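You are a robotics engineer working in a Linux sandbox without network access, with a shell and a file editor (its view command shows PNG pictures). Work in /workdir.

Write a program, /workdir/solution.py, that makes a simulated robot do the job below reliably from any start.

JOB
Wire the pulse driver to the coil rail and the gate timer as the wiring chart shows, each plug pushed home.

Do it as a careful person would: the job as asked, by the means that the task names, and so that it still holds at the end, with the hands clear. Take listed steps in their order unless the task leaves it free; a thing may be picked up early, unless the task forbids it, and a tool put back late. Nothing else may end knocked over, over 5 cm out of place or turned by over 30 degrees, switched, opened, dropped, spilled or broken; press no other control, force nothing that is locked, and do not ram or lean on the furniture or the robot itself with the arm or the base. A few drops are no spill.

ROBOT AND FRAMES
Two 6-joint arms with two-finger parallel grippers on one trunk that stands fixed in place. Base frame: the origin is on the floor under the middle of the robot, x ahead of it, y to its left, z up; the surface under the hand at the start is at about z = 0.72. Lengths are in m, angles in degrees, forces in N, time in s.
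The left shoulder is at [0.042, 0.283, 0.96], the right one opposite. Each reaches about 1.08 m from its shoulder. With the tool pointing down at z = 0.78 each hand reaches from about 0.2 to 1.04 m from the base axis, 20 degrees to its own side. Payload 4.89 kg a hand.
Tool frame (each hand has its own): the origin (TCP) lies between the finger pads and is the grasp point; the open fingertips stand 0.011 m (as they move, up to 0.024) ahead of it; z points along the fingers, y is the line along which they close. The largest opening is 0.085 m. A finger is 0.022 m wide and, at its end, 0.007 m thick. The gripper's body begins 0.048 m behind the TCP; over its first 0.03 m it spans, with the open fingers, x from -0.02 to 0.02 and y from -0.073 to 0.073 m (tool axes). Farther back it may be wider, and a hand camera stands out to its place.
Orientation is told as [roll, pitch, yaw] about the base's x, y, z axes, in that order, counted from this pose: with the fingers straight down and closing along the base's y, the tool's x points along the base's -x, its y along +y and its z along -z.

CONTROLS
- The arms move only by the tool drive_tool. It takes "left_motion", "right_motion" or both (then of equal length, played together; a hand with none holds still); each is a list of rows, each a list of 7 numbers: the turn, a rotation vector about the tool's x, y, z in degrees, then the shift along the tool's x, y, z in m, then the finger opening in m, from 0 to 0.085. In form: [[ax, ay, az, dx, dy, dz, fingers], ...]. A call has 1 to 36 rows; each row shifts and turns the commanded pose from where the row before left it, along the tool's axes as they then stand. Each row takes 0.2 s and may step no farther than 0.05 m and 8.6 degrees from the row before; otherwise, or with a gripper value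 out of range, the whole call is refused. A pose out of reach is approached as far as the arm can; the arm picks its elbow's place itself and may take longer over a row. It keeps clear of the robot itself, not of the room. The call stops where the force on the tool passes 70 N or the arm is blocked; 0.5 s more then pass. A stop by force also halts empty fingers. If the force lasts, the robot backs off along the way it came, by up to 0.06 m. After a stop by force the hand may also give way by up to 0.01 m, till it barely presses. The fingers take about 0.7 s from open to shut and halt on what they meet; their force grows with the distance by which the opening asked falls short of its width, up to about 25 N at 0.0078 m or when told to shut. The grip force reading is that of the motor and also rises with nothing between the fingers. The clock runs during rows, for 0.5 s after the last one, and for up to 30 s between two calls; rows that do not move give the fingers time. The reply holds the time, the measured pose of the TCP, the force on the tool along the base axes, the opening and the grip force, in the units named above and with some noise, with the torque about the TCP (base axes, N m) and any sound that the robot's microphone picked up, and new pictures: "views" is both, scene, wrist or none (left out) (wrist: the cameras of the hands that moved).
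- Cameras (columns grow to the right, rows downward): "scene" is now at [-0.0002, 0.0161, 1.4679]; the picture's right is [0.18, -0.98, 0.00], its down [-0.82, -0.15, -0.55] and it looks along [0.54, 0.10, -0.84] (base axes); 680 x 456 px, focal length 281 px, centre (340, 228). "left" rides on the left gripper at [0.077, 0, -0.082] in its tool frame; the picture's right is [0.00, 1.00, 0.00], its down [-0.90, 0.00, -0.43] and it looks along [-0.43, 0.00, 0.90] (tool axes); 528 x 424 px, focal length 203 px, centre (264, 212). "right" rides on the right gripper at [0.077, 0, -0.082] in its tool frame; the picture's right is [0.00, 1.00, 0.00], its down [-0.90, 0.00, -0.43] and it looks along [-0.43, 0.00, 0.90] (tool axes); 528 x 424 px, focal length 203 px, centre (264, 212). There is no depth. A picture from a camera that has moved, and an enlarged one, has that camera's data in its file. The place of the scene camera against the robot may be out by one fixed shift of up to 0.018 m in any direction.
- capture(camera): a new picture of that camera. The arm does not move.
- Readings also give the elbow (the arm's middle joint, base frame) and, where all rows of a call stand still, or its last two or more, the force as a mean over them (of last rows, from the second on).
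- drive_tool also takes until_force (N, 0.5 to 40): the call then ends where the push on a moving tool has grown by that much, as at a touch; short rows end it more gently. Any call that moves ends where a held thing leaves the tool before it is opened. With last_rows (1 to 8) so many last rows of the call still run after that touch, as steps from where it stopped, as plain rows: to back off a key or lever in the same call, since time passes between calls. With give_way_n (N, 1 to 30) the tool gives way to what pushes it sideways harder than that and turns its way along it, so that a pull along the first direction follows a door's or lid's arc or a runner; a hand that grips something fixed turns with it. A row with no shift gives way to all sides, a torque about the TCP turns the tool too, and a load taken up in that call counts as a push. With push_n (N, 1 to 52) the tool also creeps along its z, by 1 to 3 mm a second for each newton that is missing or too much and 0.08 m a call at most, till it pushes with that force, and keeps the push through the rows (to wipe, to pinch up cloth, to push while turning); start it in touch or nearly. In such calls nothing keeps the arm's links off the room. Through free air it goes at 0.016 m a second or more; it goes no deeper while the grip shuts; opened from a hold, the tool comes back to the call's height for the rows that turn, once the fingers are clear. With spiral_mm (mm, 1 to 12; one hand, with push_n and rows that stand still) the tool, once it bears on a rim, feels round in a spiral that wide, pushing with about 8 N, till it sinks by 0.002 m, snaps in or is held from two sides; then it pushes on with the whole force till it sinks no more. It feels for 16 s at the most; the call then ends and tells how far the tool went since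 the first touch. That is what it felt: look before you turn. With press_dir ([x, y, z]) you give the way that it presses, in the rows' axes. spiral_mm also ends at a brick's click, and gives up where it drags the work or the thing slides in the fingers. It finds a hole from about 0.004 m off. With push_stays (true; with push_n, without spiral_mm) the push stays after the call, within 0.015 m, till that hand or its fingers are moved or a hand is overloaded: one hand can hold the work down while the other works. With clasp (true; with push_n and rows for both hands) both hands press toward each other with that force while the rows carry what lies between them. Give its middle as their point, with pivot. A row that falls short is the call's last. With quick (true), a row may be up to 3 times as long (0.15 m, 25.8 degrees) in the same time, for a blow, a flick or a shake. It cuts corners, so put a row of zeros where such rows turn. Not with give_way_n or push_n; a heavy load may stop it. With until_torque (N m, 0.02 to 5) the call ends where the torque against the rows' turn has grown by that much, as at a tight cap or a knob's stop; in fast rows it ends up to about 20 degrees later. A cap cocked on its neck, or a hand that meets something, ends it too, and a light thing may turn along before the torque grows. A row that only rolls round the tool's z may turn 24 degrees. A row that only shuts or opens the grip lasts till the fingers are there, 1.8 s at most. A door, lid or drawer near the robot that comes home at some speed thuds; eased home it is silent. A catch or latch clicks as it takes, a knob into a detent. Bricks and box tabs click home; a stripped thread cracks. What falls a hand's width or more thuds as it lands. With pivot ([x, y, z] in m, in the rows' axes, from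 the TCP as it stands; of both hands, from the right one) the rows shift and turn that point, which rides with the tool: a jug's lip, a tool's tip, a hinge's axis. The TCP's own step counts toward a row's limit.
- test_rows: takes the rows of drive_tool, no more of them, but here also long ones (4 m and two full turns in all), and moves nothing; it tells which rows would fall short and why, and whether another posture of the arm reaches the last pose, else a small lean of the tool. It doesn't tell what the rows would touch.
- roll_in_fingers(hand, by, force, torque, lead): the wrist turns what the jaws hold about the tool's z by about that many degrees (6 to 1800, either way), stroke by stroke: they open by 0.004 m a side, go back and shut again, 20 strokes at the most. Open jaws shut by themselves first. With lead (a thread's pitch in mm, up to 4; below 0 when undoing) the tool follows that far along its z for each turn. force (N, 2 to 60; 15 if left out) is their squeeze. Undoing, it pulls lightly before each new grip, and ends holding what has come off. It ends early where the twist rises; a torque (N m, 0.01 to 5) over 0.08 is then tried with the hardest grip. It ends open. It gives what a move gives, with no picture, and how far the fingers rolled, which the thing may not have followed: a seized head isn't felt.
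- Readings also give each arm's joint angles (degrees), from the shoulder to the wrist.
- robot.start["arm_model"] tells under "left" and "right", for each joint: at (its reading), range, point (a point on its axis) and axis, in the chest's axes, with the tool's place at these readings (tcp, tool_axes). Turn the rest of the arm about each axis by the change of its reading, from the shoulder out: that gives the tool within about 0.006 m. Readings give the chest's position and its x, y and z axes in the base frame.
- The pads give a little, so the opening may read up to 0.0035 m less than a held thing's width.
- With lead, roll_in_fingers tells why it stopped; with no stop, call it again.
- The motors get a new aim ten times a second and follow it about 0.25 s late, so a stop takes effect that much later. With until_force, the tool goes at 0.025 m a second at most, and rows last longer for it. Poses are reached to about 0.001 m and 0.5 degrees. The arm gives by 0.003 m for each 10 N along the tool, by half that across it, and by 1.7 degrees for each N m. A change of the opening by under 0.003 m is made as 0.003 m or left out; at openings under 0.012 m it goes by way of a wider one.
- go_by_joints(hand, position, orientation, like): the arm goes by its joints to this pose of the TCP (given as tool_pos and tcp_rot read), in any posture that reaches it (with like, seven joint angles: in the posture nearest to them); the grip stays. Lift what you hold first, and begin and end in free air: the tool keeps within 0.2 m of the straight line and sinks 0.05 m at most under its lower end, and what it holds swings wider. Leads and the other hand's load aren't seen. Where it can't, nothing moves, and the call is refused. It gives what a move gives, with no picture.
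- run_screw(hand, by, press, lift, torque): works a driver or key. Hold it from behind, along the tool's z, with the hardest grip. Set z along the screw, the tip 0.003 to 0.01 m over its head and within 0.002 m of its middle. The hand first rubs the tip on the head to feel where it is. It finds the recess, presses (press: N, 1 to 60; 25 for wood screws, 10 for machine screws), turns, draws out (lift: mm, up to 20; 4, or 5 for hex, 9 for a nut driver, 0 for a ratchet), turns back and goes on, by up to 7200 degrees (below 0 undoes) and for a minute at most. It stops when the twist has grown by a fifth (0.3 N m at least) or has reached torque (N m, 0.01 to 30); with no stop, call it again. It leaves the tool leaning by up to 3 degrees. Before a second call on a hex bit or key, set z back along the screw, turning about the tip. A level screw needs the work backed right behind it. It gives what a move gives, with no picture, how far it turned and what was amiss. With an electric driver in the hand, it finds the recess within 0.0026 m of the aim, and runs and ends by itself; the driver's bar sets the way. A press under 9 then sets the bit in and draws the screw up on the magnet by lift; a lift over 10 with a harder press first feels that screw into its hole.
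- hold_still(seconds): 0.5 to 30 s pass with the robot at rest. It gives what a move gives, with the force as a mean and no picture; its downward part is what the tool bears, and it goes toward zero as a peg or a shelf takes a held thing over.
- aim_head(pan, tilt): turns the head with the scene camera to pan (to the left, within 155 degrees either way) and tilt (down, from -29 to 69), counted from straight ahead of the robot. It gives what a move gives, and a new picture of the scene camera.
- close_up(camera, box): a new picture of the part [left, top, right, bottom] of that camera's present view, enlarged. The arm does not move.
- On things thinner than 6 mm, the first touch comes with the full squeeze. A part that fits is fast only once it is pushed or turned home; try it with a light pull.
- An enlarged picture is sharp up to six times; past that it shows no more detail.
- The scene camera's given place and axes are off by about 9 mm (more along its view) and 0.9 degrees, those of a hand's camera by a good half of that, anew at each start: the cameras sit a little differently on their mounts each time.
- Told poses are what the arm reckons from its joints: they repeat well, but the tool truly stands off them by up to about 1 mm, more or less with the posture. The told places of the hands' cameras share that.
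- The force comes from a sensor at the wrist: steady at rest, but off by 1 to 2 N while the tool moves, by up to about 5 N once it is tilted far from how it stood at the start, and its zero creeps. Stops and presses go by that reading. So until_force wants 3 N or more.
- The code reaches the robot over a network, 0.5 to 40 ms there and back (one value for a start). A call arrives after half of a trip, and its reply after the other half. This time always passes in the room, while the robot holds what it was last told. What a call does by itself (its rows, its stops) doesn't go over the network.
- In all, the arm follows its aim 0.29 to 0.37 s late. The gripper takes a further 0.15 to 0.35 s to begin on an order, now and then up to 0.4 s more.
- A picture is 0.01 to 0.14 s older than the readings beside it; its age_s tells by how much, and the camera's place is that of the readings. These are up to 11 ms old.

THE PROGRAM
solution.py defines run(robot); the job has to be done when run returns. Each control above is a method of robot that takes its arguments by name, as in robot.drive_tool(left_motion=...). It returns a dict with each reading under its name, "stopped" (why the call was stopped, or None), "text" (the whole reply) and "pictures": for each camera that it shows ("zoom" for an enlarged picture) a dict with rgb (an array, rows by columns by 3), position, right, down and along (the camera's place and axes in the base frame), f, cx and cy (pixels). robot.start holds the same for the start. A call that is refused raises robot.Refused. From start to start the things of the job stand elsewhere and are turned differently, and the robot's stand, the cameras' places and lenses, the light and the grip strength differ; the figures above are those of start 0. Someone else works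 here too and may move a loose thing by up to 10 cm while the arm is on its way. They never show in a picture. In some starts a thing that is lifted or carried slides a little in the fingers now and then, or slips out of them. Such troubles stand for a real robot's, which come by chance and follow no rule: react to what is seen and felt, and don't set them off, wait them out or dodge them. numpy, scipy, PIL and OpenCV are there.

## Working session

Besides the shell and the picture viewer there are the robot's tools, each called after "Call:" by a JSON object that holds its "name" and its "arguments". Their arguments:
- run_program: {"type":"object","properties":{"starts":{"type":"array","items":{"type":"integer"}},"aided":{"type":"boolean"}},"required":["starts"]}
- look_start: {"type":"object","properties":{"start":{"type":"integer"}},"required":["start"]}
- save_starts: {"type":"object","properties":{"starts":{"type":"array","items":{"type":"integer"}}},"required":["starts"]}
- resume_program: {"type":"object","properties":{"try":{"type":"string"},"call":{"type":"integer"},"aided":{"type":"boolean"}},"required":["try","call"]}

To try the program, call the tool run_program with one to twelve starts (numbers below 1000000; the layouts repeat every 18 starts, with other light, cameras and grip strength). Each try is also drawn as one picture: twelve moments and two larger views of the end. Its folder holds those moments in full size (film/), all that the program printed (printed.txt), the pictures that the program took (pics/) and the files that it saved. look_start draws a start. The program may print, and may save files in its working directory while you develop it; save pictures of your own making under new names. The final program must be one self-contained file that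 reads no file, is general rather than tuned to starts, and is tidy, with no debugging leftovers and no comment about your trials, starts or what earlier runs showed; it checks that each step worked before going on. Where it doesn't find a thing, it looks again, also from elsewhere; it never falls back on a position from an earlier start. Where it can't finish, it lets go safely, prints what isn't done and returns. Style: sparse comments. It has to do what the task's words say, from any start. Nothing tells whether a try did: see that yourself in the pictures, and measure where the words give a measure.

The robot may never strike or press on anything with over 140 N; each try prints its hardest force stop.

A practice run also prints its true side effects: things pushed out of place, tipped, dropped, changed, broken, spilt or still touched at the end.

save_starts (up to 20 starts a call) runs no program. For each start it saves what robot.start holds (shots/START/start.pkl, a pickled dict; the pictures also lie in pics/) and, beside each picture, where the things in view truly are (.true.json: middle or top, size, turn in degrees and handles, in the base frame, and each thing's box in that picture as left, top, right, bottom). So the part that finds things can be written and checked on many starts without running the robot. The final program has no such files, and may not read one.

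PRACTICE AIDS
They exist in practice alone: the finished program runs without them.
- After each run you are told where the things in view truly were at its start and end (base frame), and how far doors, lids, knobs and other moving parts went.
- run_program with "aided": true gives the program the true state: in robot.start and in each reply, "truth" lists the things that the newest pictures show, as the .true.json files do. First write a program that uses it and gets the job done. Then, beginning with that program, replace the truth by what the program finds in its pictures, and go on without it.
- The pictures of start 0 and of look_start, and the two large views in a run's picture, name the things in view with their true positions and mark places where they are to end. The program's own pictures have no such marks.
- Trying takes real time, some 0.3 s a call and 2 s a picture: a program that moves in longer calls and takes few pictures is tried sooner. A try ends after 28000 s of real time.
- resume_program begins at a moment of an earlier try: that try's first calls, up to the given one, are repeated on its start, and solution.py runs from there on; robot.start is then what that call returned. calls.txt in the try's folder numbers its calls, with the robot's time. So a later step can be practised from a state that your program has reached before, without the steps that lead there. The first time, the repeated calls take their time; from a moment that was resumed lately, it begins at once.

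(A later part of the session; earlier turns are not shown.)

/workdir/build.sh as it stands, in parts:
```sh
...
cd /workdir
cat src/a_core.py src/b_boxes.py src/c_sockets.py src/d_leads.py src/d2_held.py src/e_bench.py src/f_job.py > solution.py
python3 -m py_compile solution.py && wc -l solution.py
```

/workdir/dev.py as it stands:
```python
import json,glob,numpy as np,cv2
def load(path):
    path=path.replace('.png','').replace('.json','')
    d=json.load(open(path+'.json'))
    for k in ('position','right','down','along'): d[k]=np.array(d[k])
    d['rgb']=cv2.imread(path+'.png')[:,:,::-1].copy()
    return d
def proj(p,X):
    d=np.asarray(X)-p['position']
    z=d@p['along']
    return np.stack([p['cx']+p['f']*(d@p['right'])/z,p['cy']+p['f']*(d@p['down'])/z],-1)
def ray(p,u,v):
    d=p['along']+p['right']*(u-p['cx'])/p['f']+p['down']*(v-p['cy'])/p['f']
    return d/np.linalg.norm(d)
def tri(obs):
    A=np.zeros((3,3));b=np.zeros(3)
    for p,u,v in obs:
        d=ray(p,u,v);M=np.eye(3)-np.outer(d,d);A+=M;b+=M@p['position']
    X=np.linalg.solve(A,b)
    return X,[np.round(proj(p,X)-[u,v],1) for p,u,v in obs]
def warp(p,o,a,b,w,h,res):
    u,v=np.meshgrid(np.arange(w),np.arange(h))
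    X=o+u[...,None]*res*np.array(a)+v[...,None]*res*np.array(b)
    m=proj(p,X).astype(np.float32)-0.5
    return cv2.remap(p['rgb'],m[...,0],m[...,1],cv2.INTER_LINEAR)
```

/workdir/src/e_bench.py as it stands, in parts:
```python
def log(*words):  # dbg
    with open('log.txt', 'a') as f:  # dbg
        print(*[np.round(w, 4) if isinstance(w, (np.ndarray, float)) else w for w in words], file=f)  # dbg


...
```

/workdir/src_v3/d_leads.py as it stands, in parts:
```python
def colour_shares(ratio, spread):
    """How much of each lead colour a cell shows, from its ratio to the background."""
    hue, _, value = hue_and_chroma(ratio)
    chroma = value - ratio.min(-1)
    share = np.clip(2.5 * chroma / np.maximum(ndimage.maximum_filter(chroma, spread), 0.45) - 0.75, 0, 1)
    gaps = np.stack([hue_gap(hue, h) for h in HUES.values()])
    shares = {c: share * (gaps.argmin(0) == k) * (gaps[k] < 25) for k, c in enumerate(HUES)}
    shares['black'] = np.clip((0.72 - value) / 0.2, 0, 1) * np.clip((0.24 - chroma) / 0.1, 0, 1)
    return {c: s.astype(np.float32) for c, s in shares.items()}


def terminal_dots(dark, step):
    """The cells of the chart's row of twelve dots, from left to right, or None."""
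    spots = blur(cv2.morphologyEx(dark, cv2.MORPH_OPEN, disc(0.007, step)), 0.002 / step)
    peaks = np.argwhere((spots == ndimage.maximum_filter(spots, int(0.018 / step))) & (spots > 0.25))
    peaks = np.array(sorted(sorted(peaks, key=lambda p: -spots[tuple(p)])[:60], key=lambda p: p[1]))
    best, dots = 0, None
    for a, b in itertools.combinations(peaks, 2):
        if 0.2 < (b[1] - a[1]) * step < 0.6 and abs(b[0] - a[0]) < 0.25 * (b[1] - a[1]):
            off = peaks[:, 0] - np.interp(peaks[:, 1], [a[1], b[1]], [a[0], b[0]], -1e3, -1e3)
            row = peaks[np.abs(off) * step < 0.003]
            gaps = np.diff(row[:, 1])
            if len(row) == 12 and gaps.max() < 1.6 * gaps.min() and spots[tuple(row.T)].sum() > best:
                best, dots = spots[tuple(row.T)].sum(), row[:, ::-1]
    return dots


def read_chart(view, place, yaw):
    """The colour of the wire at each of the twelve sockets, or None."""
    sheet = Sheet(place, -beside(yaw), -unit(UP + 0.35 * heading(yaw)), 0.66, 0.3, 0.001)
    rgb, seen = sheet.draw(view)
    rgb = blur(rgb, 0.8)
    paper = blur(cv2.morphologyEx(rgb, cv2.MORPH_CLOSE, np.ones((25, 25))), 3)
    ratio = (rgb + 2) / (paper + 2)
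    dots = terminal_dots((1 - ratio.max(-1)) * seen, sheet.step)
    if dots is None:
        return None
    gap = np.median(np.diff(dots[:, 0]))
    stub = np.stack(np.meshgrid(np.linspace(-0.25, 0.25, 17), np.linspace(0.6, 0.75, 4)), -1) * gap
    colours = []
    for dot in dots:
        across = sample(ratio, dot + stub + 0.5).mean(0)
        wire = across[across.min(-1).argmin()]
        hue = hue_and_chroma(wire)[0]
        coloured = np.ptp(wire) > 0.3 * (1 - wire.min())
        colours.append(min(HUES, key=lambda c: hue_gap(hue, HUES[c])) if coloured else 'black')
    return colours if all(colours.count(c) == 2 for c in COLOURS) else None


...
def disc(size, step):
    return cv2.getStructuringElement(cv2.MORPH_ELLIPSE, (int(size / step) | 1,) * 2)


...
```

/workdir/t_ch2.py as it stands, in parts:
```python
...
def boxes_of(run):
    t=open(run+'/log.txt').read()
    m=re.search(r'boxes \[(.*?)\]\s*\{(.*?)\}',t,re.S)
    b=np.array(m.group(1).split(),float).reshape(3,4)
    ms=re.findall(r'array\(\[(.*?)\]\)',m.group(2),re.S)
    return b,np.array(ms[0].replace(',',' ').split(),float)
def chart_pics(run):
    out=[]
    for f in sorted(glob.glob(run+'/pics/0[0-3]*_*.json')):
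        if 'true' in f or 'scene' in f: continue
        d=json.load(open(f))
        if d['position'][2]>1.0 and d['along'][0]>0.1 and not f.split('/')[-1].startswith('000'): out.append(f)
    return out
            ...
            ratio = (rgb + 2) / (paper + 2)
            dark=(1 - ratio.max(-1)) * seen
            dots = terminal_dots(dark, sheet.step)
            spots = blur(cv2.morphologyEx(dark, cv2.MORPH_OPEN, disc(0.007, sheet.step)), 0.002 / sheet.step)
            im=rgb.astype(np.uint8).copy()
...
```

View /workdir/v/a.png

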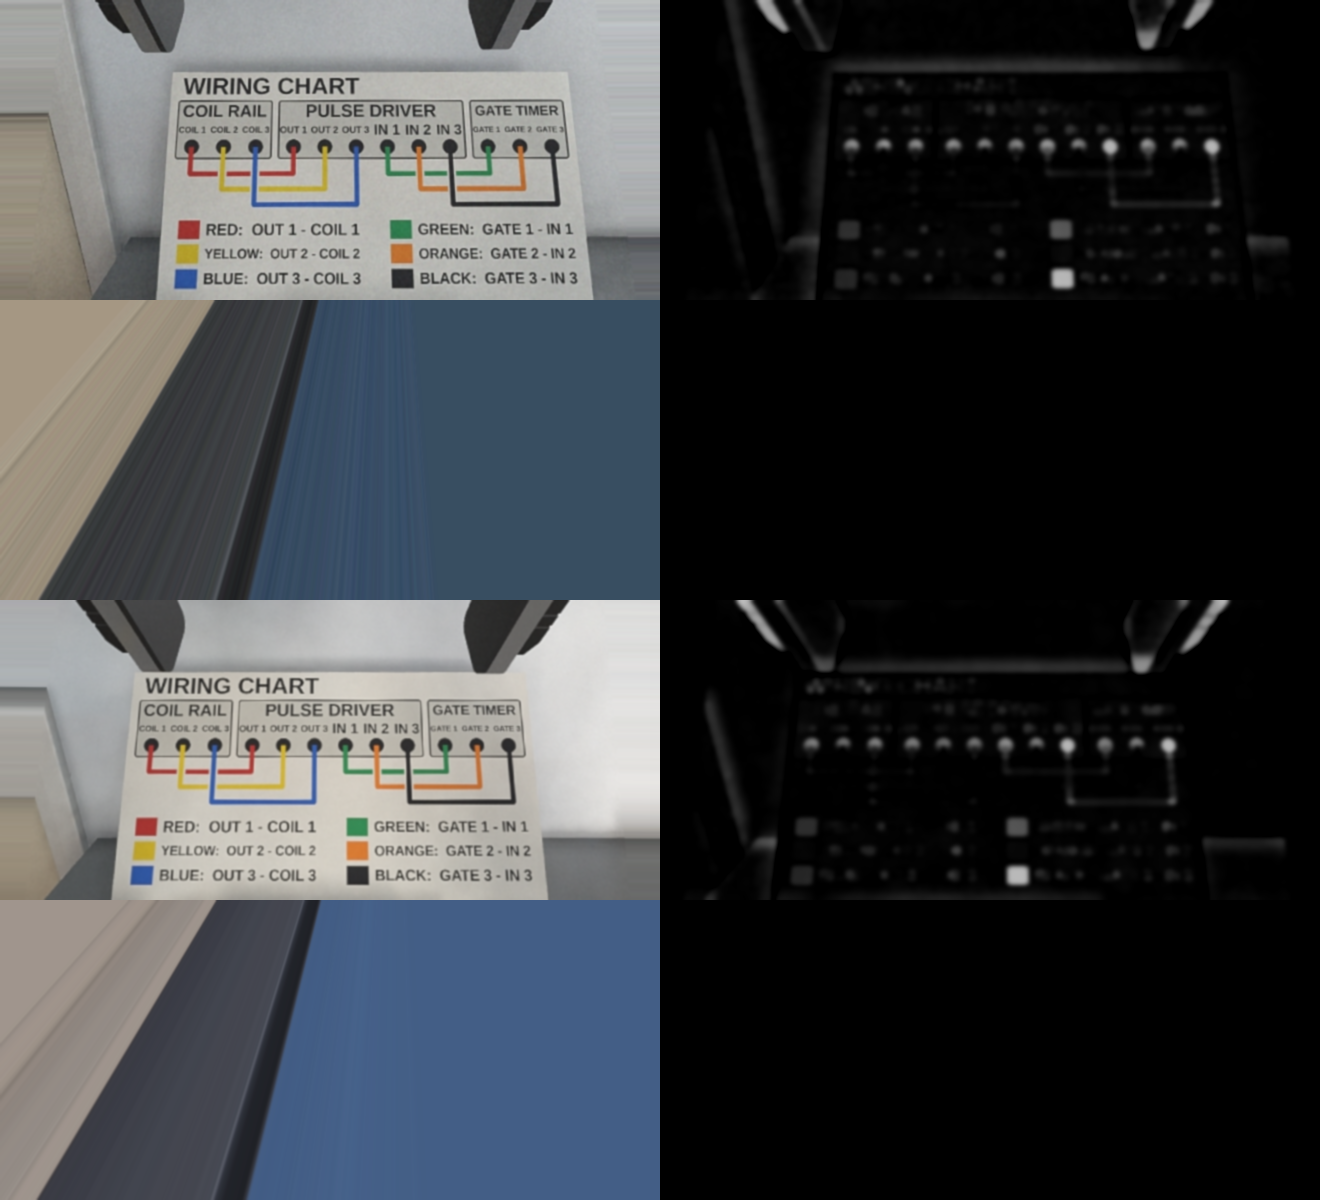

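```bash
cd /workdir; python3 - <<'E'
import re
p='src/d_leads.py'; s=open(p).read()
s=s.replace("terminal_dots((1 - ratio.max(-1)) * seen, sheet.step)","terminal_dots((1 - ratio.min(-1)) * seen, sheet.step)")
s=s.replace("cv2.MORPH_OPEN, disc(0.007, step)), 0.002 / step)","cv2.MORPH_OPEN, disc(0.009, step)), 0.003 / step)")
s=s.replace("row = peaks[np.abs(off) * step < 0.003]","row = peaks[np.abs(off) * step < 0.005]")
open(p,'w').write(s)
p='t_ch2.py'; s=open(p).read()
s=s.replace("d['position'][2]>1.0 and d['along'][0]>0.1","d['position'][2]>1.05 and d['along'][0]>0.7").replace("ratio.max(-1)","ratio.min(-1)").replace("disc(0.007, sheet.step)), 0.002","disc(0.009, sheet.step)), 0.003")
open(p,'w').write(s)
E
python3 t_ch2.py 'runs/0*' 1
```

```text
runs/007_start0 ['rybrybgokgok']
runs/007_start1 ['rybrybgokgok', 'rybrybgokgok', 'rybrybgokgok']
runs/007_start2 ['rybrybgokgok']
runs/007_start3 ['rybrybgokgok']
runs/008_start0 ['rybrybgokgok']
runs/008_start1 ['rybrybgokgok', 'rybrybgokgok', 'rybrybgokgok', 'rybrybgokgok']
runs/008_start2 ['rybrybgokgok']
runs/008_start3 ['rybrybgokgok']
runs/009_start0 ['rybrybgokgok']
runs/009_start5 ['rybrybgokgok']
runs/010_start0 ['rybrybgokgok', 'rybrybgokgok', 'rybrybgokgok']
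runs/010_start1 ['rybrybgokgok', 'rybrybgokgok', 'rybrybgokgok']
runs/010_start2 ['rybrybgokgok']
runs/010_start3 ['rybrybgokgok', 'rybrybgokgok']
runs/011_start10 ['rybrybgokgok']
runs/011_start3 ['rybrybgokgok']
runs/011_start4 ['rybrybgokgok', 'rybrybgokgok']
runs/011_start5 ['rybrybgokgok']
runs/011_start6 ['rybrybgokgok']
runs/011_start7 ['rybrybgokgok']
runs/011_start8 ['rybrybgokgok']
runs/011_start9 ['rybrybgokgok']
runs/012_start3 ['rybrybgokgok']
runs/012_start5 ['rybrybgokgok']
runs/012_start7 ['rybrybgokgok']
runs/012_start8 ['rybrybgokgok']
runs/013_start10 ['rybrybgokgok', 'rybrybgokgok']
runs/013_start3 ['rybrybgokgok']
runs/013_start4 ['rybrybgokgok']
runs/013_start5 ['rybrybgokgok']
runs/013_start6 ['rybrybgokgok']
runs/013_start7 ['rybrybgokgok']
runs/013_start8 ['rybrybgokgok']
runs/013_start9 ['rybrybgokgok']
runs/014_start0 ['rybrybgokgok', 'rybrybgokgok', 'rybrybgokgok', 'rybrybgokgok']
runs/014_start1 ['rybrybgokgok']
runs/014_start11 ['rybrybgokgok', 'rybrybgokgok', 'rybrybgokgok', 'rybrybgokgok']
runs/014_start12 ['rybrybgokgok']
runs/014_start13 ['rybrybgokgok']
runs/014_start14 ['rybrybgokgok', 'rybrybgokgok', 'rybrybgokgok', 'rybrybgokgok']
runs/014_start15 ['rybrybgokgok', 'rybrybgokgok']
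runs/014_start16 ['rybrybgokgok', 'rybrybgokgok', 'rybrybgokgok', 'rybrybgokgok']
runs/014_start17 ['rybrybgokgok']
runs/014_start2 ['rybrybgokgok']
runs/014_start7 ['rybrybgokgok']
runs/014_start9 ['rybrybgokgok', 'rybrybgokgok', 'rybrybgokgok']
```

```bash
cd /workdir; cat lg.py; python3 lg.py 'runs/014_*' 'TROUBLE|spiral|regrip|gaps|pose again' | cut -c1-220
```

```text
import sys,glob,re
pat=sys.argv[2] if len(sys.argv)>2 else 'target|take|press|TROUBLE|spiral|regrip|laid|gaps'
for d in sorted(glob.glob('runs/'+sys.argv[1]),key=lambda d:(d.split('_')[0],int(d.split('start')[-1]))):
    print('\n==',d[5:],end='')
    for l in open(d+'/log.txt'):
        if re.search(pat,l):
            l=l.strip(); a=l.split('|')
            t=re.sub(r'\s+',' ',a[0]).replace('np.float64','').replace('False','F').replace('True','T')
            t=re.sub(r'(\.\d{3})\d+',r'\1',t)
            t=re.sub(r'\(stopped in row (\d+).*?: (.{25}).*',r'(row \1 \2)',t)
            new=re.search('target|TROUBLE|gaps|take',t)
            if 'press' in t:
                v=[float(x) for x in re.search(r'\[(.*)\]',t)[1].split()]
                t='p%s(%.0f,%.0f)'%(t.split()[2],v[0],v[2])
            elif not new and len(a)>1: t=t.split(' ',1)[1]
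            if len(a)>1:
                m=re.match(r' (\w) (\[.*?\]) (\[.*?\]) (\[.*?\]) (\S+) (\S+) (.*)',a[1])
                t+=(' '+m[1] if re.search('take|TROUBLE',l) or t[0]=='p' else '')+(' F'+m[4]+' w'+m[5] if re.search('TROUBLE|shut',l) else '')+(' SNAP' if 'snap' in l else '')+(' THUD' if 'thud' in l else '')
            print(('\n' if new else ' ; ')+t[:150],end='')
print()
```

```bash
cd /workdir; python3 lg.py '014_*' 'TROUBLE|spiral|regrip|gaps|pose again|press' | cut -c1-420
```

```text
== 014_start0
== 014_start1 ; p22(2,-0) r SNAP ; p22(2,-0) l SNAP ; p22(2,-1) l SNAP ; p22(1,-0) r SNAP
371.1 TROUBLE something is in the way of the blue plug  l F[0.0, 0.2, 0.8] w0.0273
371.1 TROUBLE the blue lead needs another go  l F[0.0, 0.2, 0.8] w0.0273
383.9 gaps [None, 0.5, None, None, 0.5, None, None, 0.5, None, None, 0.5, None]  ; p22(2,-0) l SNAP ; p22(1,-1) r SNAP
439.7 TROUBLE something is in the way of the blue plug  r F[0.7, 1.1, 0.5] w0.02
439.7 TROUBLE the blue lead needs another go  r F[0.7, 1.1, 0.5] w0.02
456.3 gaps [0.0, 0.0, None, 0.5, 0.5, None, None, 0.5, None, None, 0.5, None]  ; p22(2,-1) l SNAP ; p22(0,0) r SNAP ; p22(2,-1) r SNAP ; p22(2,-1) l SNAP ; p22(1,-0) r SNAP ; p22(1,0) l SNAP
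745.2 gaps [0.5, 0.5, 0.5, 0.5, 0.5, 0.5, 0.5, 0.5, 1.0, 0.5, 0.5, 0.5] 
== 014_start2 ; p22(1,0) l SNAP ; p22(1,0) r SNAP ; p22(2,-0) l SNAP ; p22(2,0) r SNAP ; p22(1,0) l SNAP ; p22(1,0) r SNAP ; p22(-1,0) r SNAP ; p22(-0,-0) l SNAP ; p22(-0,0) r SNAP ; p22(-13,-0) l ; spiral  ; p36(1,-0) l SNAP ; p22(-6,0) r ; p36(3,-2) r
577.2 TROUBLE the plug did not go into GATE 3  r F[-0.5, -0.4, 0.1] w0.0119 ; p22(-1,1) l SNAP
605.1 TROUBLE the black lead is not plugged in  r F[-0.3, 0.0, 0.3] w0.0208
605.1 TROUBLE the black lead needs another go  r F[-0.3, 0.0, 0.3] w0.0208
617.4 gaps [0.0, 0.0, 0.0, 0.5, 1.0, 1.0, 1.5, 1.5, 2.0, 3.0, 3.0, None]  ; p22(-13,-0) r ; spiral  ; p36(6,-2) r SNAP
660.7 gaps [0.0, 0.0, -0.5, 1.0, 1.0, 0.5, 2.0, 2.0, 2.0, 3.0, 3.0, 3.0] 
== 014_start7 ; p22(2,-1) l SNAP ; p22(2,-0) r SNAP ; p22(2,-0) l SNAP ; p22(1,-0) r SNAP
428.0 TROUBLE the blue plug was not gripped  l F[0.0, 0.6, 3.9] w0.0097
453.7 TROUBLE the left hand did not arrive (row 1 the force on the tool cha) l F[1.2, 1.8, 11.1] w0.0 ; p22(2,-0) r SNAP
468.4 TROUBLE the blue lead is not plugged in  r F[-0.6, 0.0, 0.6] w0.0207
474.2 TROUBLE the blue lead needs another go  l F[0.5, 0.2, 0.0] w0.0207
487.4 gaps [0.0, 0.0, None, 0.5, 0.5, 0.5, None, None, None, None, None, None]  ; p22(2,0) l SNAP ; p22(2,-1) r SNAP ; p22(2,-1) l SNAP ; p22(2,-1) r SNAP ; p22(1,1) l SNAP
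801.6 TROUBLE the right hand did not arrive (row 3 the force on the tool cha) r F[0.6, 0.9, -0.4] w0.012
802.9 TROUBLE the left hand did not arrive (row 1 the force on the tool cha) l F[0.0, 0.1, 0.2] w0.0124
808.1 TROUBLE the left hand did not arrive (row 5 the force on the tool cha) l F[0.7, 0.2, 0.2] w0.0124
828.5 TROUBLE the orange lead needs another go  r F[-0.8, 1.1, 1.4] w0.0212
836.4 gaps [1.0, 0.5, 1.0, 0.5, 0.5, 1.5, 0.5, None, 0.5, 0.0, None, 0.0]  ; p22(3,-1) r SNAP ; p22(1,-0) l SNAP
954.5 gaps [0.5, 0.5, 0.0, 0.5, 0.5, 1.5, 0.5, 0.0, 0.5, 0.0, 0.0, 0.0] 
== 014_start9 ; p22(1,-0) l SNAP ; p22(1,-0) r SNAP ; p22(1,1) l SNAP ; p22(1,0) r SNAP ; p22(0,1) l SNAP ; p22(0,-0) r SNAP ; p22(0,-0) r SNAP ; p22(0,-1) l SNAP ; p22(0,0) r SNAP ; p22(0,0) l SNAP ; p22(0,-0) r SNAP ; p22(1,0) l SNAP
597.5 gaps [0.5, 0.5, 0.5, 0.5, 0.5, 0.5, 1.0, 1.0, 1.0, 0.5, 1.0, 1.0] 
== 014_start11 ; p22(2,-0) l SNAP ; p22(1,0) r SNAP ; p22(2,-1) l SNAP ; p22(1,0) r SNAP ; p22(1,-0) l SNAP ; p22(1,0) r SNAP ; p22(1,-0) r SNAP ; p22(1,-0) l SNAP ; pose again [-4.581 0.25 18.173 -0.700] 0.711
581.3 TROUBLE the right hand did not arrive (row 3 the held thing left the t) r F[0.2, 0.4, 0.2] w0.0 THUD ; p22(-0,-0) l SNAP
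594.8 TROUBLE the black lead is not plugged in  l F[-0.7, 0.2, 0.1] w0.0208
600.8 TROUBLE the black lead needs another go  r F[0.1, 0.0, -0.4] w0.0208
614.4 gaps [0.0, 0.0, 0.0, 0.5, 0.5, 0.5, 0.5, None, 0.5, 0.5, None, None]  ; p22(1,-1) r SNAP ; p22(1,-1) r SNAP ; p22(1,-0) l SNAP
700.7 gaps [0.0, 0.0, 0.0, 0.0, 0.0, 0.0, 0.5, 0.5, 0.5, 0.5, 0.5, 0.0] 
== 014_start12 ; p22(1,-0) r SNAP ; p22(0,1) l SNAP ; p22(1,-0) r SNAP ; p22(-0,0) l SNAP ; pose again [-4.876 -1.35 18.314 0. ] 0.634 ; pose again [-5.210 0.1 19.209 0. ] 0.673 ; p22(0,-0) r SNAP ; p22(1,-0) l SNAP ; p22(1,-0) l SNAP ; p22(0,-0) r SNAP ; p22(0,0) l SNAP ; p22(-1,0) r SNAP ; p22(1,0) l SNAP ; p22(1,-0) r SNAP
606.2 gaps [1.5, 1.0, 1.0, 1.5, 1.5, 1.5, 1.5, 1.0, 1.5, 0.5, 1.0, 0.5] 
== 014_start13 ; p22(1,-0) l SNAP ; p22(0,-0) r SNAP ; p22(0,0) l SNAP ; p22(2,-1) r SNAP ; p22(1,-1) l SNAP ; p22(0,-0) r SNAP ; p22(0,-1) r SNAP ; p22(1,0) l SNAP ; p22(1,-1) r SNAP ; p22(-1,0) l SNAP ; p22(0,-0) r SNAP ; p22(-0,1) l SNAP
598.6 gaps [0.0, 0.0, 0.0, 0.5, 0.5, 0.5, 1.0, 1.0, 1.5, 0.5, 0.5, 0.5] 
== 014_start14
== 014_start15 ; p22(-0,0) r SNAP ; p22(1,-1) l SNAP ; p22(1,-1) l SNAP ; p22(1,-1) r SNAP ; p22(1,-1) l SNAP ; p22(0,1) r SNAP ; p22(2,-1) l SNAP ; p22(0,-0) r SNAP ; pose again [-5.864 0.4 18.230 -0.700] 0.748 ; p22(-0,0) r SNAP ; p22(0,-0) l SNAP ; p22(0,-0) r SNAP ; p22(-1,1) l SNAP
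494.2 gaps [0.5, 0.5, 0.5, 0.5, 0.5, 0.5, 0.5, 1.0, 1.0, 1.0, 1.0, 0.0] 
== 014_start16
== 014_start17 ; p22(-0,-0) r SNAP ; p22(0,-1) l SNAP ; p22(1,-1) l SNAP ; p22(1,-0) r SNAP ; p22(1,-0) l SNAP ; p22(0,0) r SNAP ; p22(1,-0) l SNAP ; p22(1,0) r SNAP ; p22(0,-0) r SNAP ; p22(0,-0) l SNAP ; p22(1,-1) r SNAP ; p22(-1,0) l SNAP
532.2 gaps [0.5, 0.5, 0.5, 0.5, 0.5, 0.5, 0.5, 1.0, 1.5, 1.5, 1.0, 0.5] 
```

```bash
cd /workdir; python3 lg.py '014_start7' 'target|take|press|TROUBLE|spiral|regrip|laid|gaps|ready|shifted' | sed -n '12,200p' | cut -c1-330; grep -n "70\|force on the tool passes" runs/014_start12/calls.txt | head -5; cat runs/014_start12/printed.txt | tail -5
```

```text
213.6 take yellow 0.005 T 0.191 -0.05 -44 0.988  r ; shifted [ 0. -1. 0. -0.700] 0.679 ; ready COIL 2 [-19.862 0.275 0.126] 0.019 0.016  ; p22(2,-0) l SNAP ; shifted [0.079 0.35 0.061 0. ] 0.714 ; ready OUT 2 [-20.190 0.086 -0.304] 0.018 0.020  ; p22(1,-0) r SNAP
252.8 target blue ['blue', 'green', 'orange'] F 
258.6 take orange 0.005 F 0.094 -0.286 -29 0.947  r ; laid 0.108 0.013 -28 
308.3 target blue ['blue', 'green'] F 
312.5 take green 0.005 F 0.125 -0.216 -34 0.983  r ; laid 0.157 0.25 52 
357.3 target blue [] F 
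360.7 take blue 0.005 F 0.101 -0.138 34 0.984  r ; laid 0.07 0.025 -28 
411.4 target blue [] T 
413.9 take blue 0.005 F 0.068 0.024 -28 0.982  r
422.8 take blue 0.005 F 0.191 0.272 84 0.984  l
428.0 TROUBLE the blue plug was not gripped  l F[0.0, 0.6, 3.9] w0.0097
447.3 take blue 0.005 F 0.188 0.272 87 0.984  l
453.7 TROUBLE the left hand did not arrive (row 1 the force on the tool cha) l F[1.2, 1.8, 11.1] w0.0 ; shifted [0. 0.15 0. 0. ] 0.712 ; ready OUT 3 [-19.589 -0.112 -0.332] 0.018 0.017  ; p22(2,-0) r SNAP
468.4 TROUBLE the blue lead is not plugged in  r F[-0.6, 0.0, 0.6] w0.0207
474.2 TROUBLE the blue lead needs another go  l F[0.5, 0.2, 0.0] w0.0207
487.4 gaps [0.0, 0.0, None, 0.5, 0.5, 0.5, None, None, None, None, None, None] 
496.5 take blue 0.005 F 0.182 0.259 79 0.983  l ; shifted [ 0. -0.85 0. -0.5 ] 0.713 ; ready COIL 3 [-19.973 0.376 0.656] 0.018 0.023  ; p22(2,0) l SNAP
517.7 target green ['black', 'green'] T 
522.0 take green 0.005 F 0.157 0.247 59 0.983  l ; laid 0.108 0.3 52 
567.7 target black [] T 
570.0 take black 0.005 F 0.073 -0.034 -18 0.888  l
593.0 take black 0.005 F 0.086 -0.07 -32 0.904  r ; shifted [-0.197 0.35 -0.152 0.3 ] 0.733 ; ready GATE 3 [-20.273 0.522 -0.08 ] 0.018 0.018  ; p22(2,-1) r SNAP ; shifted [ 0. -0.35 0. 0.700] 0.711 ; ready IN 3 [-20.298 0.187 0.217] 0.018 0.018  ; p22(2,-1) l SNAP
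630.3 target green [] T 
633.6 take green 0.005 F 0.108 0.301 53 0.987  l ; laid 0.195 0.225 64 
718.3 target green [] T 
721.2 take green 0.005 F 0.193 0.223 58 0.985  l
730.3 take green 0.005 F 0.146 -0.031 -45 0.984  r ; shifted [-0.118 0.65 -0.092 -0.2 ] 0.715 ; ready GATE 1 [-19.606 0.021 -0.061] 0.018 0.018  ; p22(2,-1) r SNAP ; shifted [ 0.068 -1. -0.606 0. ] 0.65 ; ready IN 1 [-1.998e+01 -1.360e-02 6.691e-01] 0.018 0.016  ; p22(1,1) l SNAP
767.7 target orange [] T 
771.0 take orange 0.005 F 0.218 0.247 68 0.986  l
789.3 take orange 0.005 T 0.117 0.041 -31 0.921  r
801.6 TROUBLE the right hand did not arrive (row 3 the force on the tool cha) r F[0.6, 0.9, -0.4] w0.012
802.9 TROUBLE the left hand did not arrive (row 1 the force on the tool cha) l F[0.0, 0.1, 0.2] w0.0124
808.1 TROUBLE the left hand did not arrive (row 5 the force on the tool cha) l F[0.7, 0.2, 0.2] w0.0124
828.5 TROUBLE the orange lead needs another go  r F[-0.8, 1.1, 1.4] w0.0212
836.4 gaps [1.0, 0.5, 1.0, 0.5, 0.5, 1.5, 0.5, None, 0.5, 0.0, None, 0.0] 
838.6 target orange [] F 
845.6 take orange 0.005 F 0.219 0.248 69 0.987  l ; laid 0.158 0.262 52 
890.7 target orange [] T 
897.5 take orange 0.005 F 0.14 -0.011 -55 0.963  r
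905.6 take orange 0.005 F 0.156 0.262 53 0.988  l ; shifted [0. 0.65 0. 0. ] 0.709 ; ready GATE 2 [-19.842 0.021 0.048] 0.018 0.017  ; p22(3,-1) r SNAP ; shifted [-0.187 -0.75 -0.165 -0.5 ] 0.68 ; ready IN 2 [-1.986e+01 -2.133e-01 8.700e-03] 0.018 0.017  ; p22(1,-0) l SNAP
954.5 gaps [0.5, 0.5, 0.0, 0.5, 0.5, 1.5, 0.5, 0.0, 0.5, 0.0, 0.0, 0.0] 
31:31 70.2 s drive_tool
32:32 70.3 s close_up
64:64 170.6 s drive_tool
70:70 181.5 s drive_tool
156:156 370.1 s drive_tool
All twelve plugs are home.
```

View /workdir/runs/014_start7/film.png

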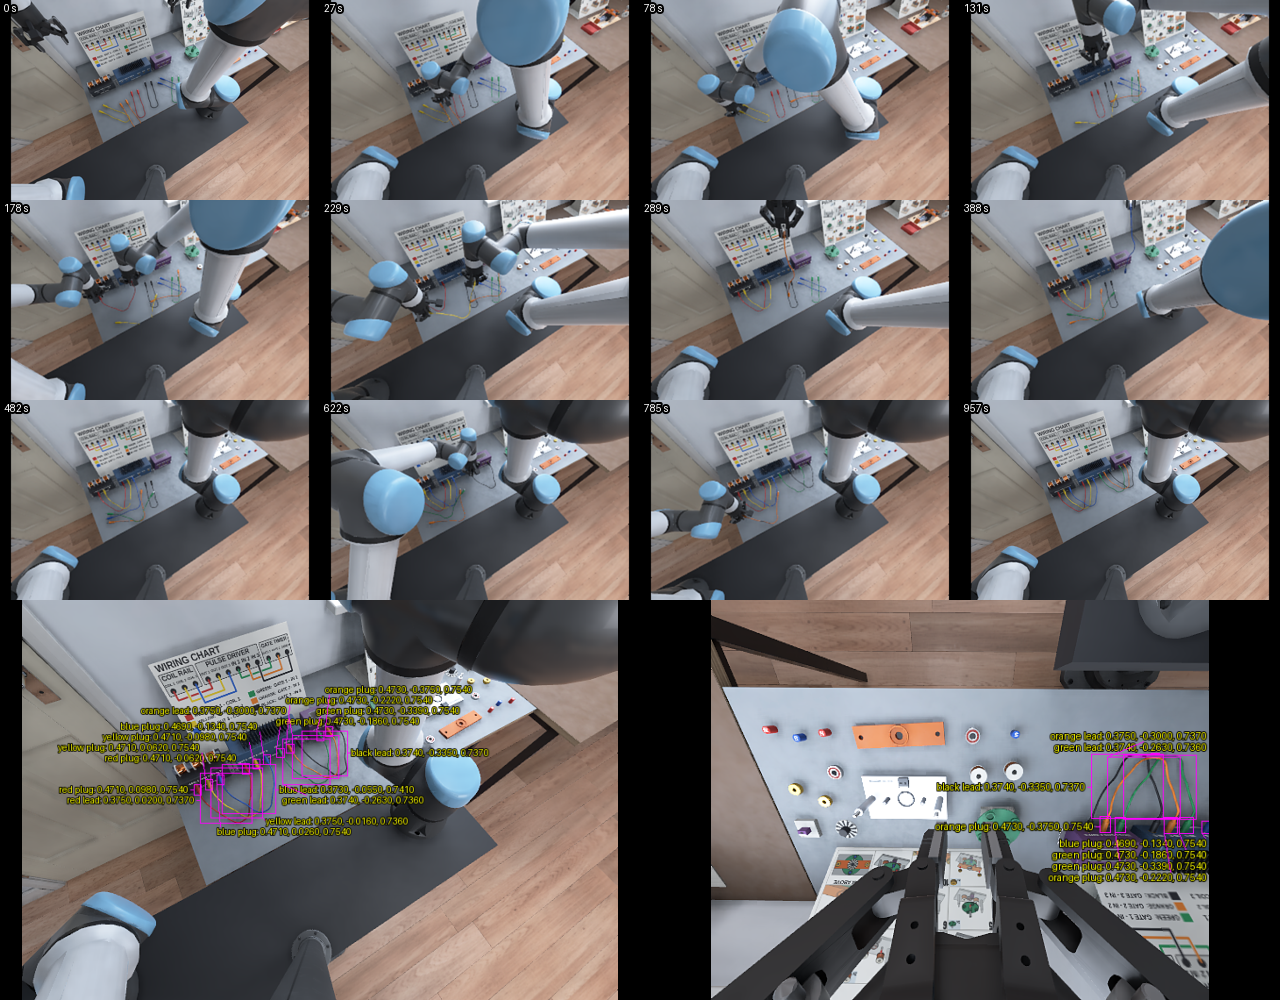

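```bash
cd /workdir; cat > t_box.py <<'E'
import glob,sys,json,numpy as np
from t_ch2 import boxes_of
import re
for run in sorted(glob.glob('runs/'+sys.argv[1])):
    try: b,m=boxes_of(run)
    except Exception: continue
    x=round((b[1,0]-0.485)/0.05)*0.05+0.485; y=round((b[1,1]+0.16)/0.05)*0.05-0.16
    T=np.array([[x,y+0.222,0.7537,0],[x,y,0.7537,0],[x,y-0.215,0.7537,0]])
    e=(b-T)*[1000,1000,1000,57.3]
    sock=[l.split('|')[0].split('sockets')[1].strip() for l in open(run+'/log.txt') if 'sockets [' in l][-1]
    print(run[5:].ljust(12),'x',np.round(e[:,0],1),'y',np.round(e[:,1],1),'z',np.round(e[:,2],1),'yaw',np.round(e[:,3],2),sock)
E
python3 t_box.py '01[1-4]*'; grep -n "passed\|70 N\|blocked" runs/014_start12/log.txt | cut -c1-300
```

```text
011_start10  x [0.3 0.2 0.2] y [0.8 0.7 0.6] z [0.  0.1 0. ] yaw [-0.01 -0.   -0.03] [3 3 3 3] 0.2826
011_start3   x [-1.6 -0.2  1.1] y [1.1 1.1 1.1] z [-0.1  0.   0.2] yaw [0.4  0.39 0.31] [3 3 3 3] 0.2019
011_start4   x [1.2 1.1 0.9] y [-0.4 -0.4 -0.4] z [0.1 0.  0.2] yaw [ 0.01 -0.01 -0.03] [4 4 3 4] 0.2082
011_start5   x [-1.5 -0.7  0.3] y [0.4 0.6 0.7] z [ 0.1  0.  -0.1] yaw [0.18 0.17 0.28] [4 4 3 3] 0.2697
011_start6   x [-0.4 -0.4 -0.4] y [-0.6 -0.6 -0.5] z [0.  0.  0.1] yaw [-0.03  0.02 -0.03] [3 3 3 3] 0.2434
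011_start7   x [-0.7 -0.7 -0.8] y [0.1 0.1 0.1] z [ 0.1  0.  -0.1] yaw [-0.03 -0.02 -0.05] [3 3 3 3] 0.2025
011_start8   x [-1.5 -0.9 -0.5] y [1. 1. 1.] z [ 0.1 -0.1  0. ] yaw [0.13 0.13 0.07] [3 3 3 3] 0.1922
011_start9   x [-0.4 -0.2  0.2] y [0.8 0.8 0.8] z [-0.2  0.1  0.2] yaw [0.08 0.13 0.1 ] [3 3 3 3] 0.2213
012_start3   x [-1.5  0.   1.3] y [1.1 1.1 1.1] z [-0.1  0.   0.1] yaw [0.39 0.4  0.31] [3 3 3 3] 0.2069
012_start5   x [-1.6 -0.7  0.3] y [0.5 0.6 0.7] z [0.1 0.  0. ] yaw [0.2  0.23 0.27] [4 4 4 3] 0.2498
012_start7   x [-0.8 -0.8 -0.9] y [0.  0.1 0.1] z [ 0.2 -0.1  0. ] yaw [-0.01 -0.03 -0.03] [3 3 3 3] 0.1982
012_start8   x [-1.4 -0.9 -0.6] y [1.1 1.1 1.1] z [ 0.  -0.1  0.1] yaw [0.11 0.14 0.06] [3 3 3 3] 0.1921
013_start10  x [0.2 0.2 0.3] y [0.9 0.7 0.6] z [0.  0.1 0. ] yaw [ 0.05 -0.01 -0.02] [3 3 3 3] 0.2986
013_start3   x [-1.6 -0.1  1.4] y [1.  1.1 1.1] z [-0.1  0.   0.1] yaw [0.4  0.44 0.36] [3 3 3 3] 0.2283
013_start4   x [1.2 1.1 0.8] y [-0.4 -0.4 -0.4] z [0.  0.1 0.2] yaw [-0.01 -0.05 -0.07] [3 4 3 4] 0.2291
013_start5   x [-1.6 -0.7  0.2] y [0.5 0.6 0.7] z [0.1 0.  0. ] yaw [0.18 0.19 0.22] [4 4 3 3] 0.2358
013_start6   x [-0.4 -0.4 -0.4] y [-0.5 -0.6 -0.5] z [-0.1  0.   0.2] yaw [-0.03  0.05 -0.01] [3 3 3 3] 0.2607
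013_start7   x [-0.7 -0.7 -0.9] y [0.  0.1 0.1] z [ 0.1 -0.1  0. ] yaw [-0.03 -0.05 -0.06] [3 3 3 3] 0.1593
013_start8   x [-1.5 -0.9 -0.6] y [1.  1.1 1.1] z [ 0.1 -0.2  0. ] yaw [0.11 0.14 0.07] [3 3 3 3] 0.1936
013_start9   x [-0.4 -0.2  0.2] y [0.8 0.8 0.8] z [-0.2  0.   0.1] yaw [0.07 0.12 0.07] [3 3 3 3] 0.1911
014_start0   x [-3.1 -1.6 -0.4] y [-0.2 -0.2 -0. ] z [ 0.2 -0.1  0. ] yaw [0.31 0.33 0.32] [3 3 3 3] 0.2622
014_start1   x [0.2 0.2 0. ] y [ 0.  -0.1 -0.1] z [0.1 0.  0. ] yaw [ 0.02 -0.05 -0.09] [3 3 3 3] 0.1965
014_start11  x [-0.6 -0.4 -0.3] y [-0.5 -0.4 -0.2] z [-0.1 -0.1  0.2] yaw [0.05 0.08 0.07] [4 4 3 4] 0.2816
014_start12  x [-0.3 -0.5 -0.9] y [-0.9 -0.9 -0.9] z [0.  0.  0.1] yaw [-0.09 -0.09 -0.13] [3 3 3 3] 0.1911
014_start13  x [-1.  -0.5 -0.1] y [-1.  -0.8 -0.8] z [0.1 0.  0.1] yaw [0.09 0.11 0.12] [4 4 3 4] 0.2777
014_start14  x [0.2 0.3 0.4] y [0. 0. 0.] z [0.1 0.1 0. ] yaw [ 0.03 -0.01  0.01] [3 4 3 4] 0.2121
014_start15  x [-0.7  0.1  0.8] y [0.9 0.9 0.9] z [ 0.2  0.  -0.1] yaw [0.09 0.17 0.16] [3 3 3 3] 0.3192
014_start16  x [0.7 0.5 0.6] y [0.1 0.  0. ] z [ 0.   0.1 -0.2] yaw [-0.05 -0.06 -0.01] [3 3 3 3] 0.2265
014_start17  x [-0.8 -0.5 -0.2] y [-0.7 -0.6 -0.5] z [0.1 0.  0.1] yaw [0.06 0.05 0.15] [3 3 3 3] 0.2818
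014_start2   x [-1.7 -0.1  1.5] y [0.8 0.8 0.9] z [-0.1  0.1  0. ] yaw [0.41 0.45 0.37] [3 4 4 5] 0.2962
014_start7   x [-0.7 -0.7 -0.8] y [0.1 0.1 0.1] z [ 0.1  0.  -0.1] yaw [-0.04 -0.03 -0.04] [3 3 3 3] 0.2683
014_start9   x [-0.3 -0.2  0.2] y [0.7 0.8 0.7] z [-0.2  0.1  0.1] yaw [0.05 0.09 0.07] [3 3 3 3] 0.2258
30: 116.7 laid 0.22 -0.225 -76 | r [0.3618, -0.3298, 0.7442] [0.1, 0.0, -75.6] [-0.1, 0.0, -0.4] 0.0118 40.8 stopped in row 7 (right hand): the force on the tool passed its limit at 70 N (the readings are from after the stop); the commanded pose is now the measured one
```

```bash
cd /workdir; grep -n "passed its limit" runs/01[2-4]*/log.txt | cut -c1-200; sed -n 24,33p runs/014_start12/log.txt | cut -c1-260; sed -n 44,54p runs/014_start12/calls.txt
```

```text
runs/013_start4/log.txt:146: 553.7 down 0.0008 | r [0.4279, -0.4012, 0.7438] [0.1, 0.1, -2.1] [-0.1, 0.3, 0.4] 0.0269 0.0 stopped in row 7 (right hand): the force on the tool passed its limit at 70 N 
runs/013_start7/log.txt:202: 866.5 down 0.0004 | r [0.357, -0.3729, 0.7434] [-0.1, 0.0, -32.8] [-0.2, -1.0, 2.9] 0.0269 0.4 stopped in row 7 (right hand): the force on the tool passed its limit at 70 
runs/013_start7/log.txt:206: 887.4 TROUBLE the green lead needs another go | r [0.357, -0.3727, 0.7438] [0.0, 0.0, -32.8] [-2.1, 1.3, 6.7] 0.0212 0.3 stopped in row 1 (right hand): the force on the to
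runs/013_start7/log.txt:344:1509.0 laid 0.222 -0.002 -64 | r [0.2457, -0.1266, 0.7444] [0.0, 0.0, -64.1] [-1.0, 0.9, 1.9] 0.0028 28.1 stopped in row 6 (right hand): the force on the tool passed its li
runs/013_start8/log.txt:72: 294.6 press 36 [ 3.5577  0.493  -1.7   ] | r [0.518, -0.0114, 0.769] [-0.3, 1.0, 0.1] [-1.7, -0.1, -0.5] 0.012 26.9 stopped in row 9 (right hand): the force on the tool pas
runs/014_start12/log.txt:30: 116.7 laid 0.22 -0.225 -76 | r [0.3618, -0.3298, 0.7442] [0.1, 0.0, -75.6] [-0.1, 0.0, -0.4] 0.0118 40.8 stopped in row 7 (right hand): the force on the tool passed its li
  70.2 take blue 0.005 False 0.055 -0.173 -17 0.9827 | r [0.6039, -0.3087, 0.8709] [-0.1, -0.1, -16.8] [-0.2, -0.3, 1.1] 0.0237 0.1 None
  74.3 down 0.0007 | r [0.5244, -0.2831, 0.7437] [0.0, -0.1, -16.9] [0.5, -0.7, 2.2] 0.0263 0.1 stopped in row 7 (right hand): the force on the tool changed by as much as was asked; the commanded pose now lies on the row's line, as far along as the tool got
  76.0 shut | r [0.5241, -0.283, 0.7448] [0.0, -0.1, -16.9] [0.2, -0.7, 1.0] 0.0126 41.4 None
    colour [25. 47. 95.] 218.1424 0.6778
    pose [-0.077  -1.1    -0.0638  0.    ] 0.6314
    far end 0.094 0.058
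 116.7 laid 0.22 -0.225 -76 | r [0.3618, -0.3298, 0.7442] [0.1, 0.0, -75.6] [-0.1, 0.0, -0.4] 0.0118 40.8 stopped in row 7 (right hand): the force on the tool passed its limit at 70 N (the readings are from after the stop); the commanded pose is now the measur
    beneath {'red': ['blue'], 'yellow': ['black']}
 121.4 target orange [] True | r [0.4752, -0.111, 1.0096] [-0.2, 0.0, -0.1] [-0.2, -0.3, -0.1] 0.0237 0.1 None
    grip (-11, 0.005, 0.026, np.False_)
44 121.5 s close_up
45 124.4 s drive_tool
46 124.4 s close_up
47 126.4 s drive_tool
48 128.5 s drive_tool
49 130.2 s drive_tool
50 130.2 s close_up
51 144.6 s drive_tool
52 147.5 s drive_tool
53 147.5 s close_up
54 148.7 s drive_tool
```

```bash
cd /workdir; ls runs/014_start7/pics | grep png | tail -5; python3 -c "
from PIL import Image
import glob
fs=sorted(glob.glob('runs/014_start7/pics/*zoom.png'))[-4:]
fs+=sorted(glob.glob('runs/014_start2/pics/*zoom.png'))[-2:]
ims=[Image.open(f).rotate(180) for f in fs]
w,h=ims[0].size
o=Image.new('RGB',(3*w,2*h))
for k,i in enumerate(ims): o.paste(i,((k%3)*w,(k//3)*h))
o.save('v/a.png')
"
```

```text
420_zoom.png
425_zoom.png
427_zoom.png
430_zoom.png
432_zoom.png
```

View /workdir/v/a.png

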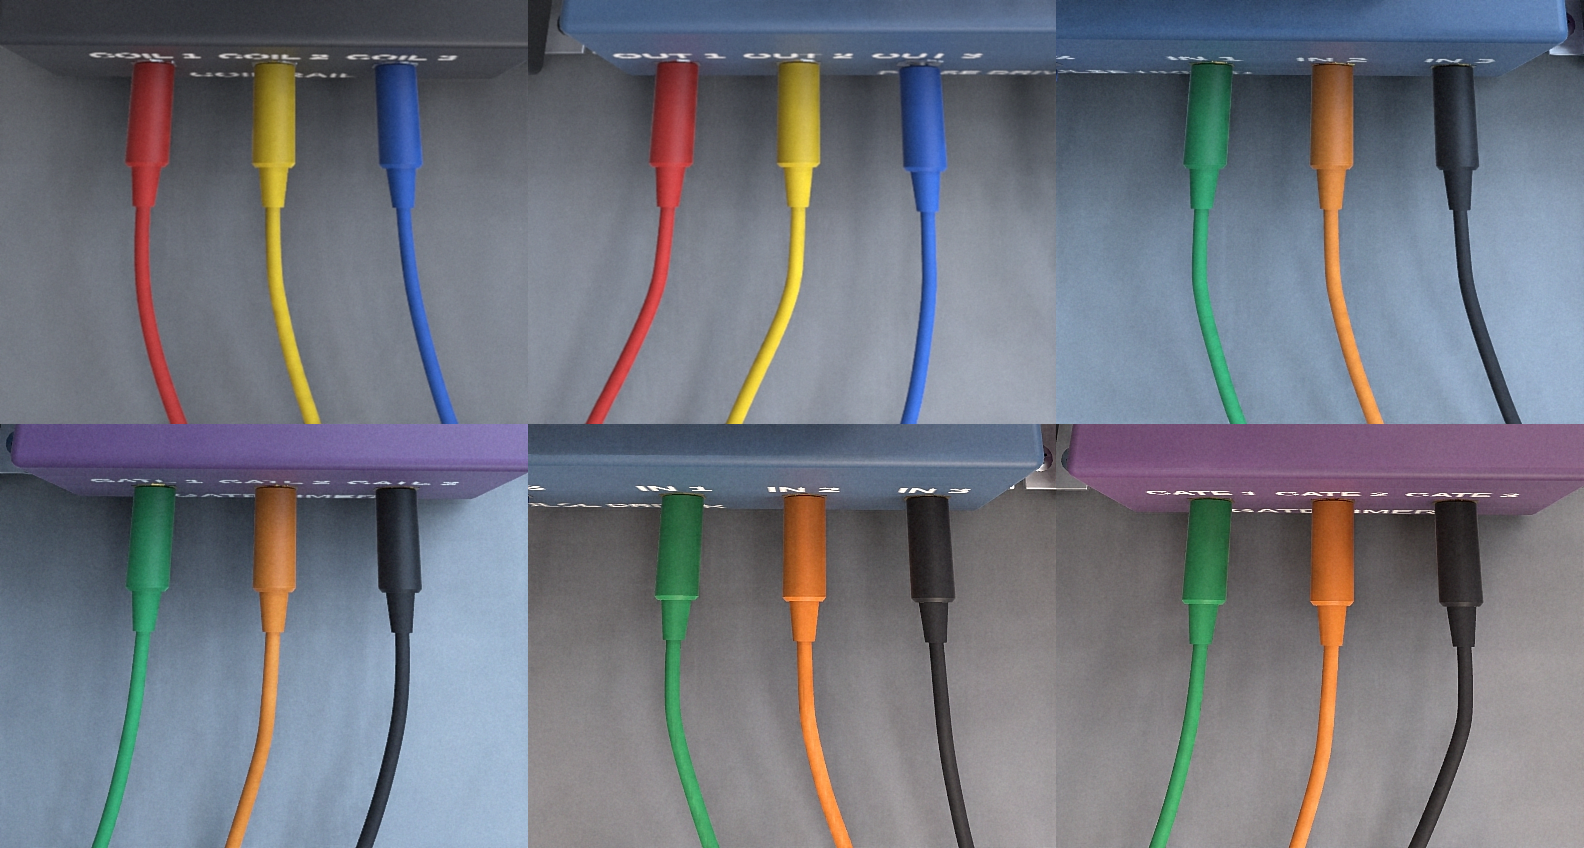

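```bash
cd /workdir; for s in 9 13 15 17 2 1; do echo $s; grep -m2 "press" runs/014_start$s/log.txt | cut -c1-200; done; ls exp
```

```text
9
 181.2 press 22 [ 0.8289 -0.6136 -0.0856] | l [0.6167, 0.0621, 0.7726] [-0.2, 0.3, -0.1] [-1.4, -0.6, -0.9] 0.012 36.6 stopped in row 13 (left hand): the force on the tool changed by as much as was as
 192.1 press 22 [ 0.8673 -0.3324 -0.0685] | r [0.6168, -0.0976, 0.7723] [-0.1, 1.1, 0.0] [-2.1, 0.7, 0.2] 0.0123 36.8 stopped in row 13 (right hand): the force on the tool changed by as much as was as
13
 193.7 press 22 [ 1.3916  0.486  -0.202 ] | l [0.5659, 0.1475, 0.7723] [0.2, 0.7, 0.2] [-1.5, -0.2, -0.3] 0.0118 44.5 stopped in row 13 (left hand): the force on the tool changed by as much as was ask
 204.5 press 22 [ 0.3942  0.879  -0.0186] | r [0.5656, -0.012, 0.7723] [0.2, 0.9, 0.3] [-0.6, 3.0, -1.0] 0.0118 43.5 stopped in row 13 (right hand): the force on the tool changed by as much as was ask
15
 122.0 press 22 [-0.3531 -0.5407  0.2609] | r [0.6166, -0.2247, 0.7721] [-0.2, 0.0, 0.2] [-0.9, -1.0, -0.6] 0.0125 30.4 stopped in row 12 (right hand): the force on the tool changed by as much as was 
 132.7 press 22 [ 0.5184 -0.2737 -1.054 ] | l [0.6173, -0.0714, 0.7717] [-0.2, 1.4, 0.0] [-0.2, 0.2, -1.8] 0.0125 29.7 stopped in row 12 (left hand): the force on the tool changed by as much as was as
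17
 122.6 press 22 [-0.0999  0.5381 -0.3435] | r [0.5653, -0.275, 0.7728] [-0.1, -0.2, 0.3] [-1.5, 0.7, -1.5] 0.0124 34.1 stopped in row 12 (right hand): the force on the tool changed by as much as was a
 133.2 press 22 [ 0.051   0.3251 -0.5283] | l [0.5654, -0.1223, 0.7723] [0.3, 0.7, 0.2] [-1.5, 1.5, -1.1] 0.0124 34.0 stopped in row 12 (left hand): the force on the tool changed by as much as was ask
2
 124.5 press 22 [ 0.9578 -0.7982  0.4859] | l [0.5152, 0.2619, 0.772] [-0.2, 0.0, 0.1] [-1.8, -2.9, 2.4] 0.0119 31.2 stopped in row 12 (left hand): the force on the tool changed by as much as was aske
 135.5 press 22 [ 1.3573 -0.5936  0.1096] | r [0.5176, 0.1021, 0.7723] [-0.4, 1.0, 0.4] [-0.9, 0.3, -1.5] 0.0125 30.3 stopped in row 13 (right hand): the force on the tool changed by as much as was as
1
 173.9 press 22 [ 1.7984  0.4918 -0.4455] | r [0.6182, -0.2746, 0.7717] [-0.1, 0.4, 0.1] [3.4, 0.9, -3.9] 0.012 23.9 stopped in row 13 (right hand): the force on the tool changed by as much as was ask
 185.7 press 22 [ 1.7372 -0.6409 -0.1649] | l [0.6181, -0.1227, 0.7727] [0.0, 1.3, 0.0] [-1.5, -0.5, 0.0] 0.012 23.6 stopped in row 13 (left hand): the force on the tool changed by as much as was aske
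dangle.py
free.py
```

```bash
cd /workdir; grep -n " 13[0-5]\.[0-9] s" runs/014_start15/calls.txt; cat > exp/pull.py <<'E'
import numpy as np
def run(robot):
    h='left'
    def show(tag,r):
        heard=[t for t in r['text'].split('\n') if 'heard' in t]
        tr=[(t.get('name'),np.round(t.get('middle'),4).tolist()) for t in r.get('truth',[]) if 'plug' in t.get('name','') and t.get('middle',[0,0,0])[2]>0.745]
        print(tag,r[h+'_tool_pos'],r[h+'_force'],r[h+'_width'],(r.get('stopped') or '')[:60],heard,tr)
    show('start',robot.start)
    for k in range(12):
        r=robot.drive_tool(left_motion=[[0,0,0,0.0006,0,0,0]]+[[0]*7]*3,views='wrist')
        show('pull %d'%k,r)
    for k in range(3):
        r=robot.drive_tool(left_motion=[[0,0,0,-0.003,0,0,0]]*6,until_force=22,views='wrist')
        show('push',r)
        for j in range(2+2*k):
            r=robot.drive_tool(left_motion=[[0,0,0,0.0008,0,0,0]]+[[0]*7]*2,views='wrist')
            show('  pull',r)
    r=robot.drive_tool(left_motion=[[0,0,0,-0.003,0,0,0]]*6,until_force=22,views='wrist')
    show('push',r)
E
cp exp/pull.py solution.py
```

```text
58:58 132.7 s drive_tool
59:59 134.1 s drive_tool
```

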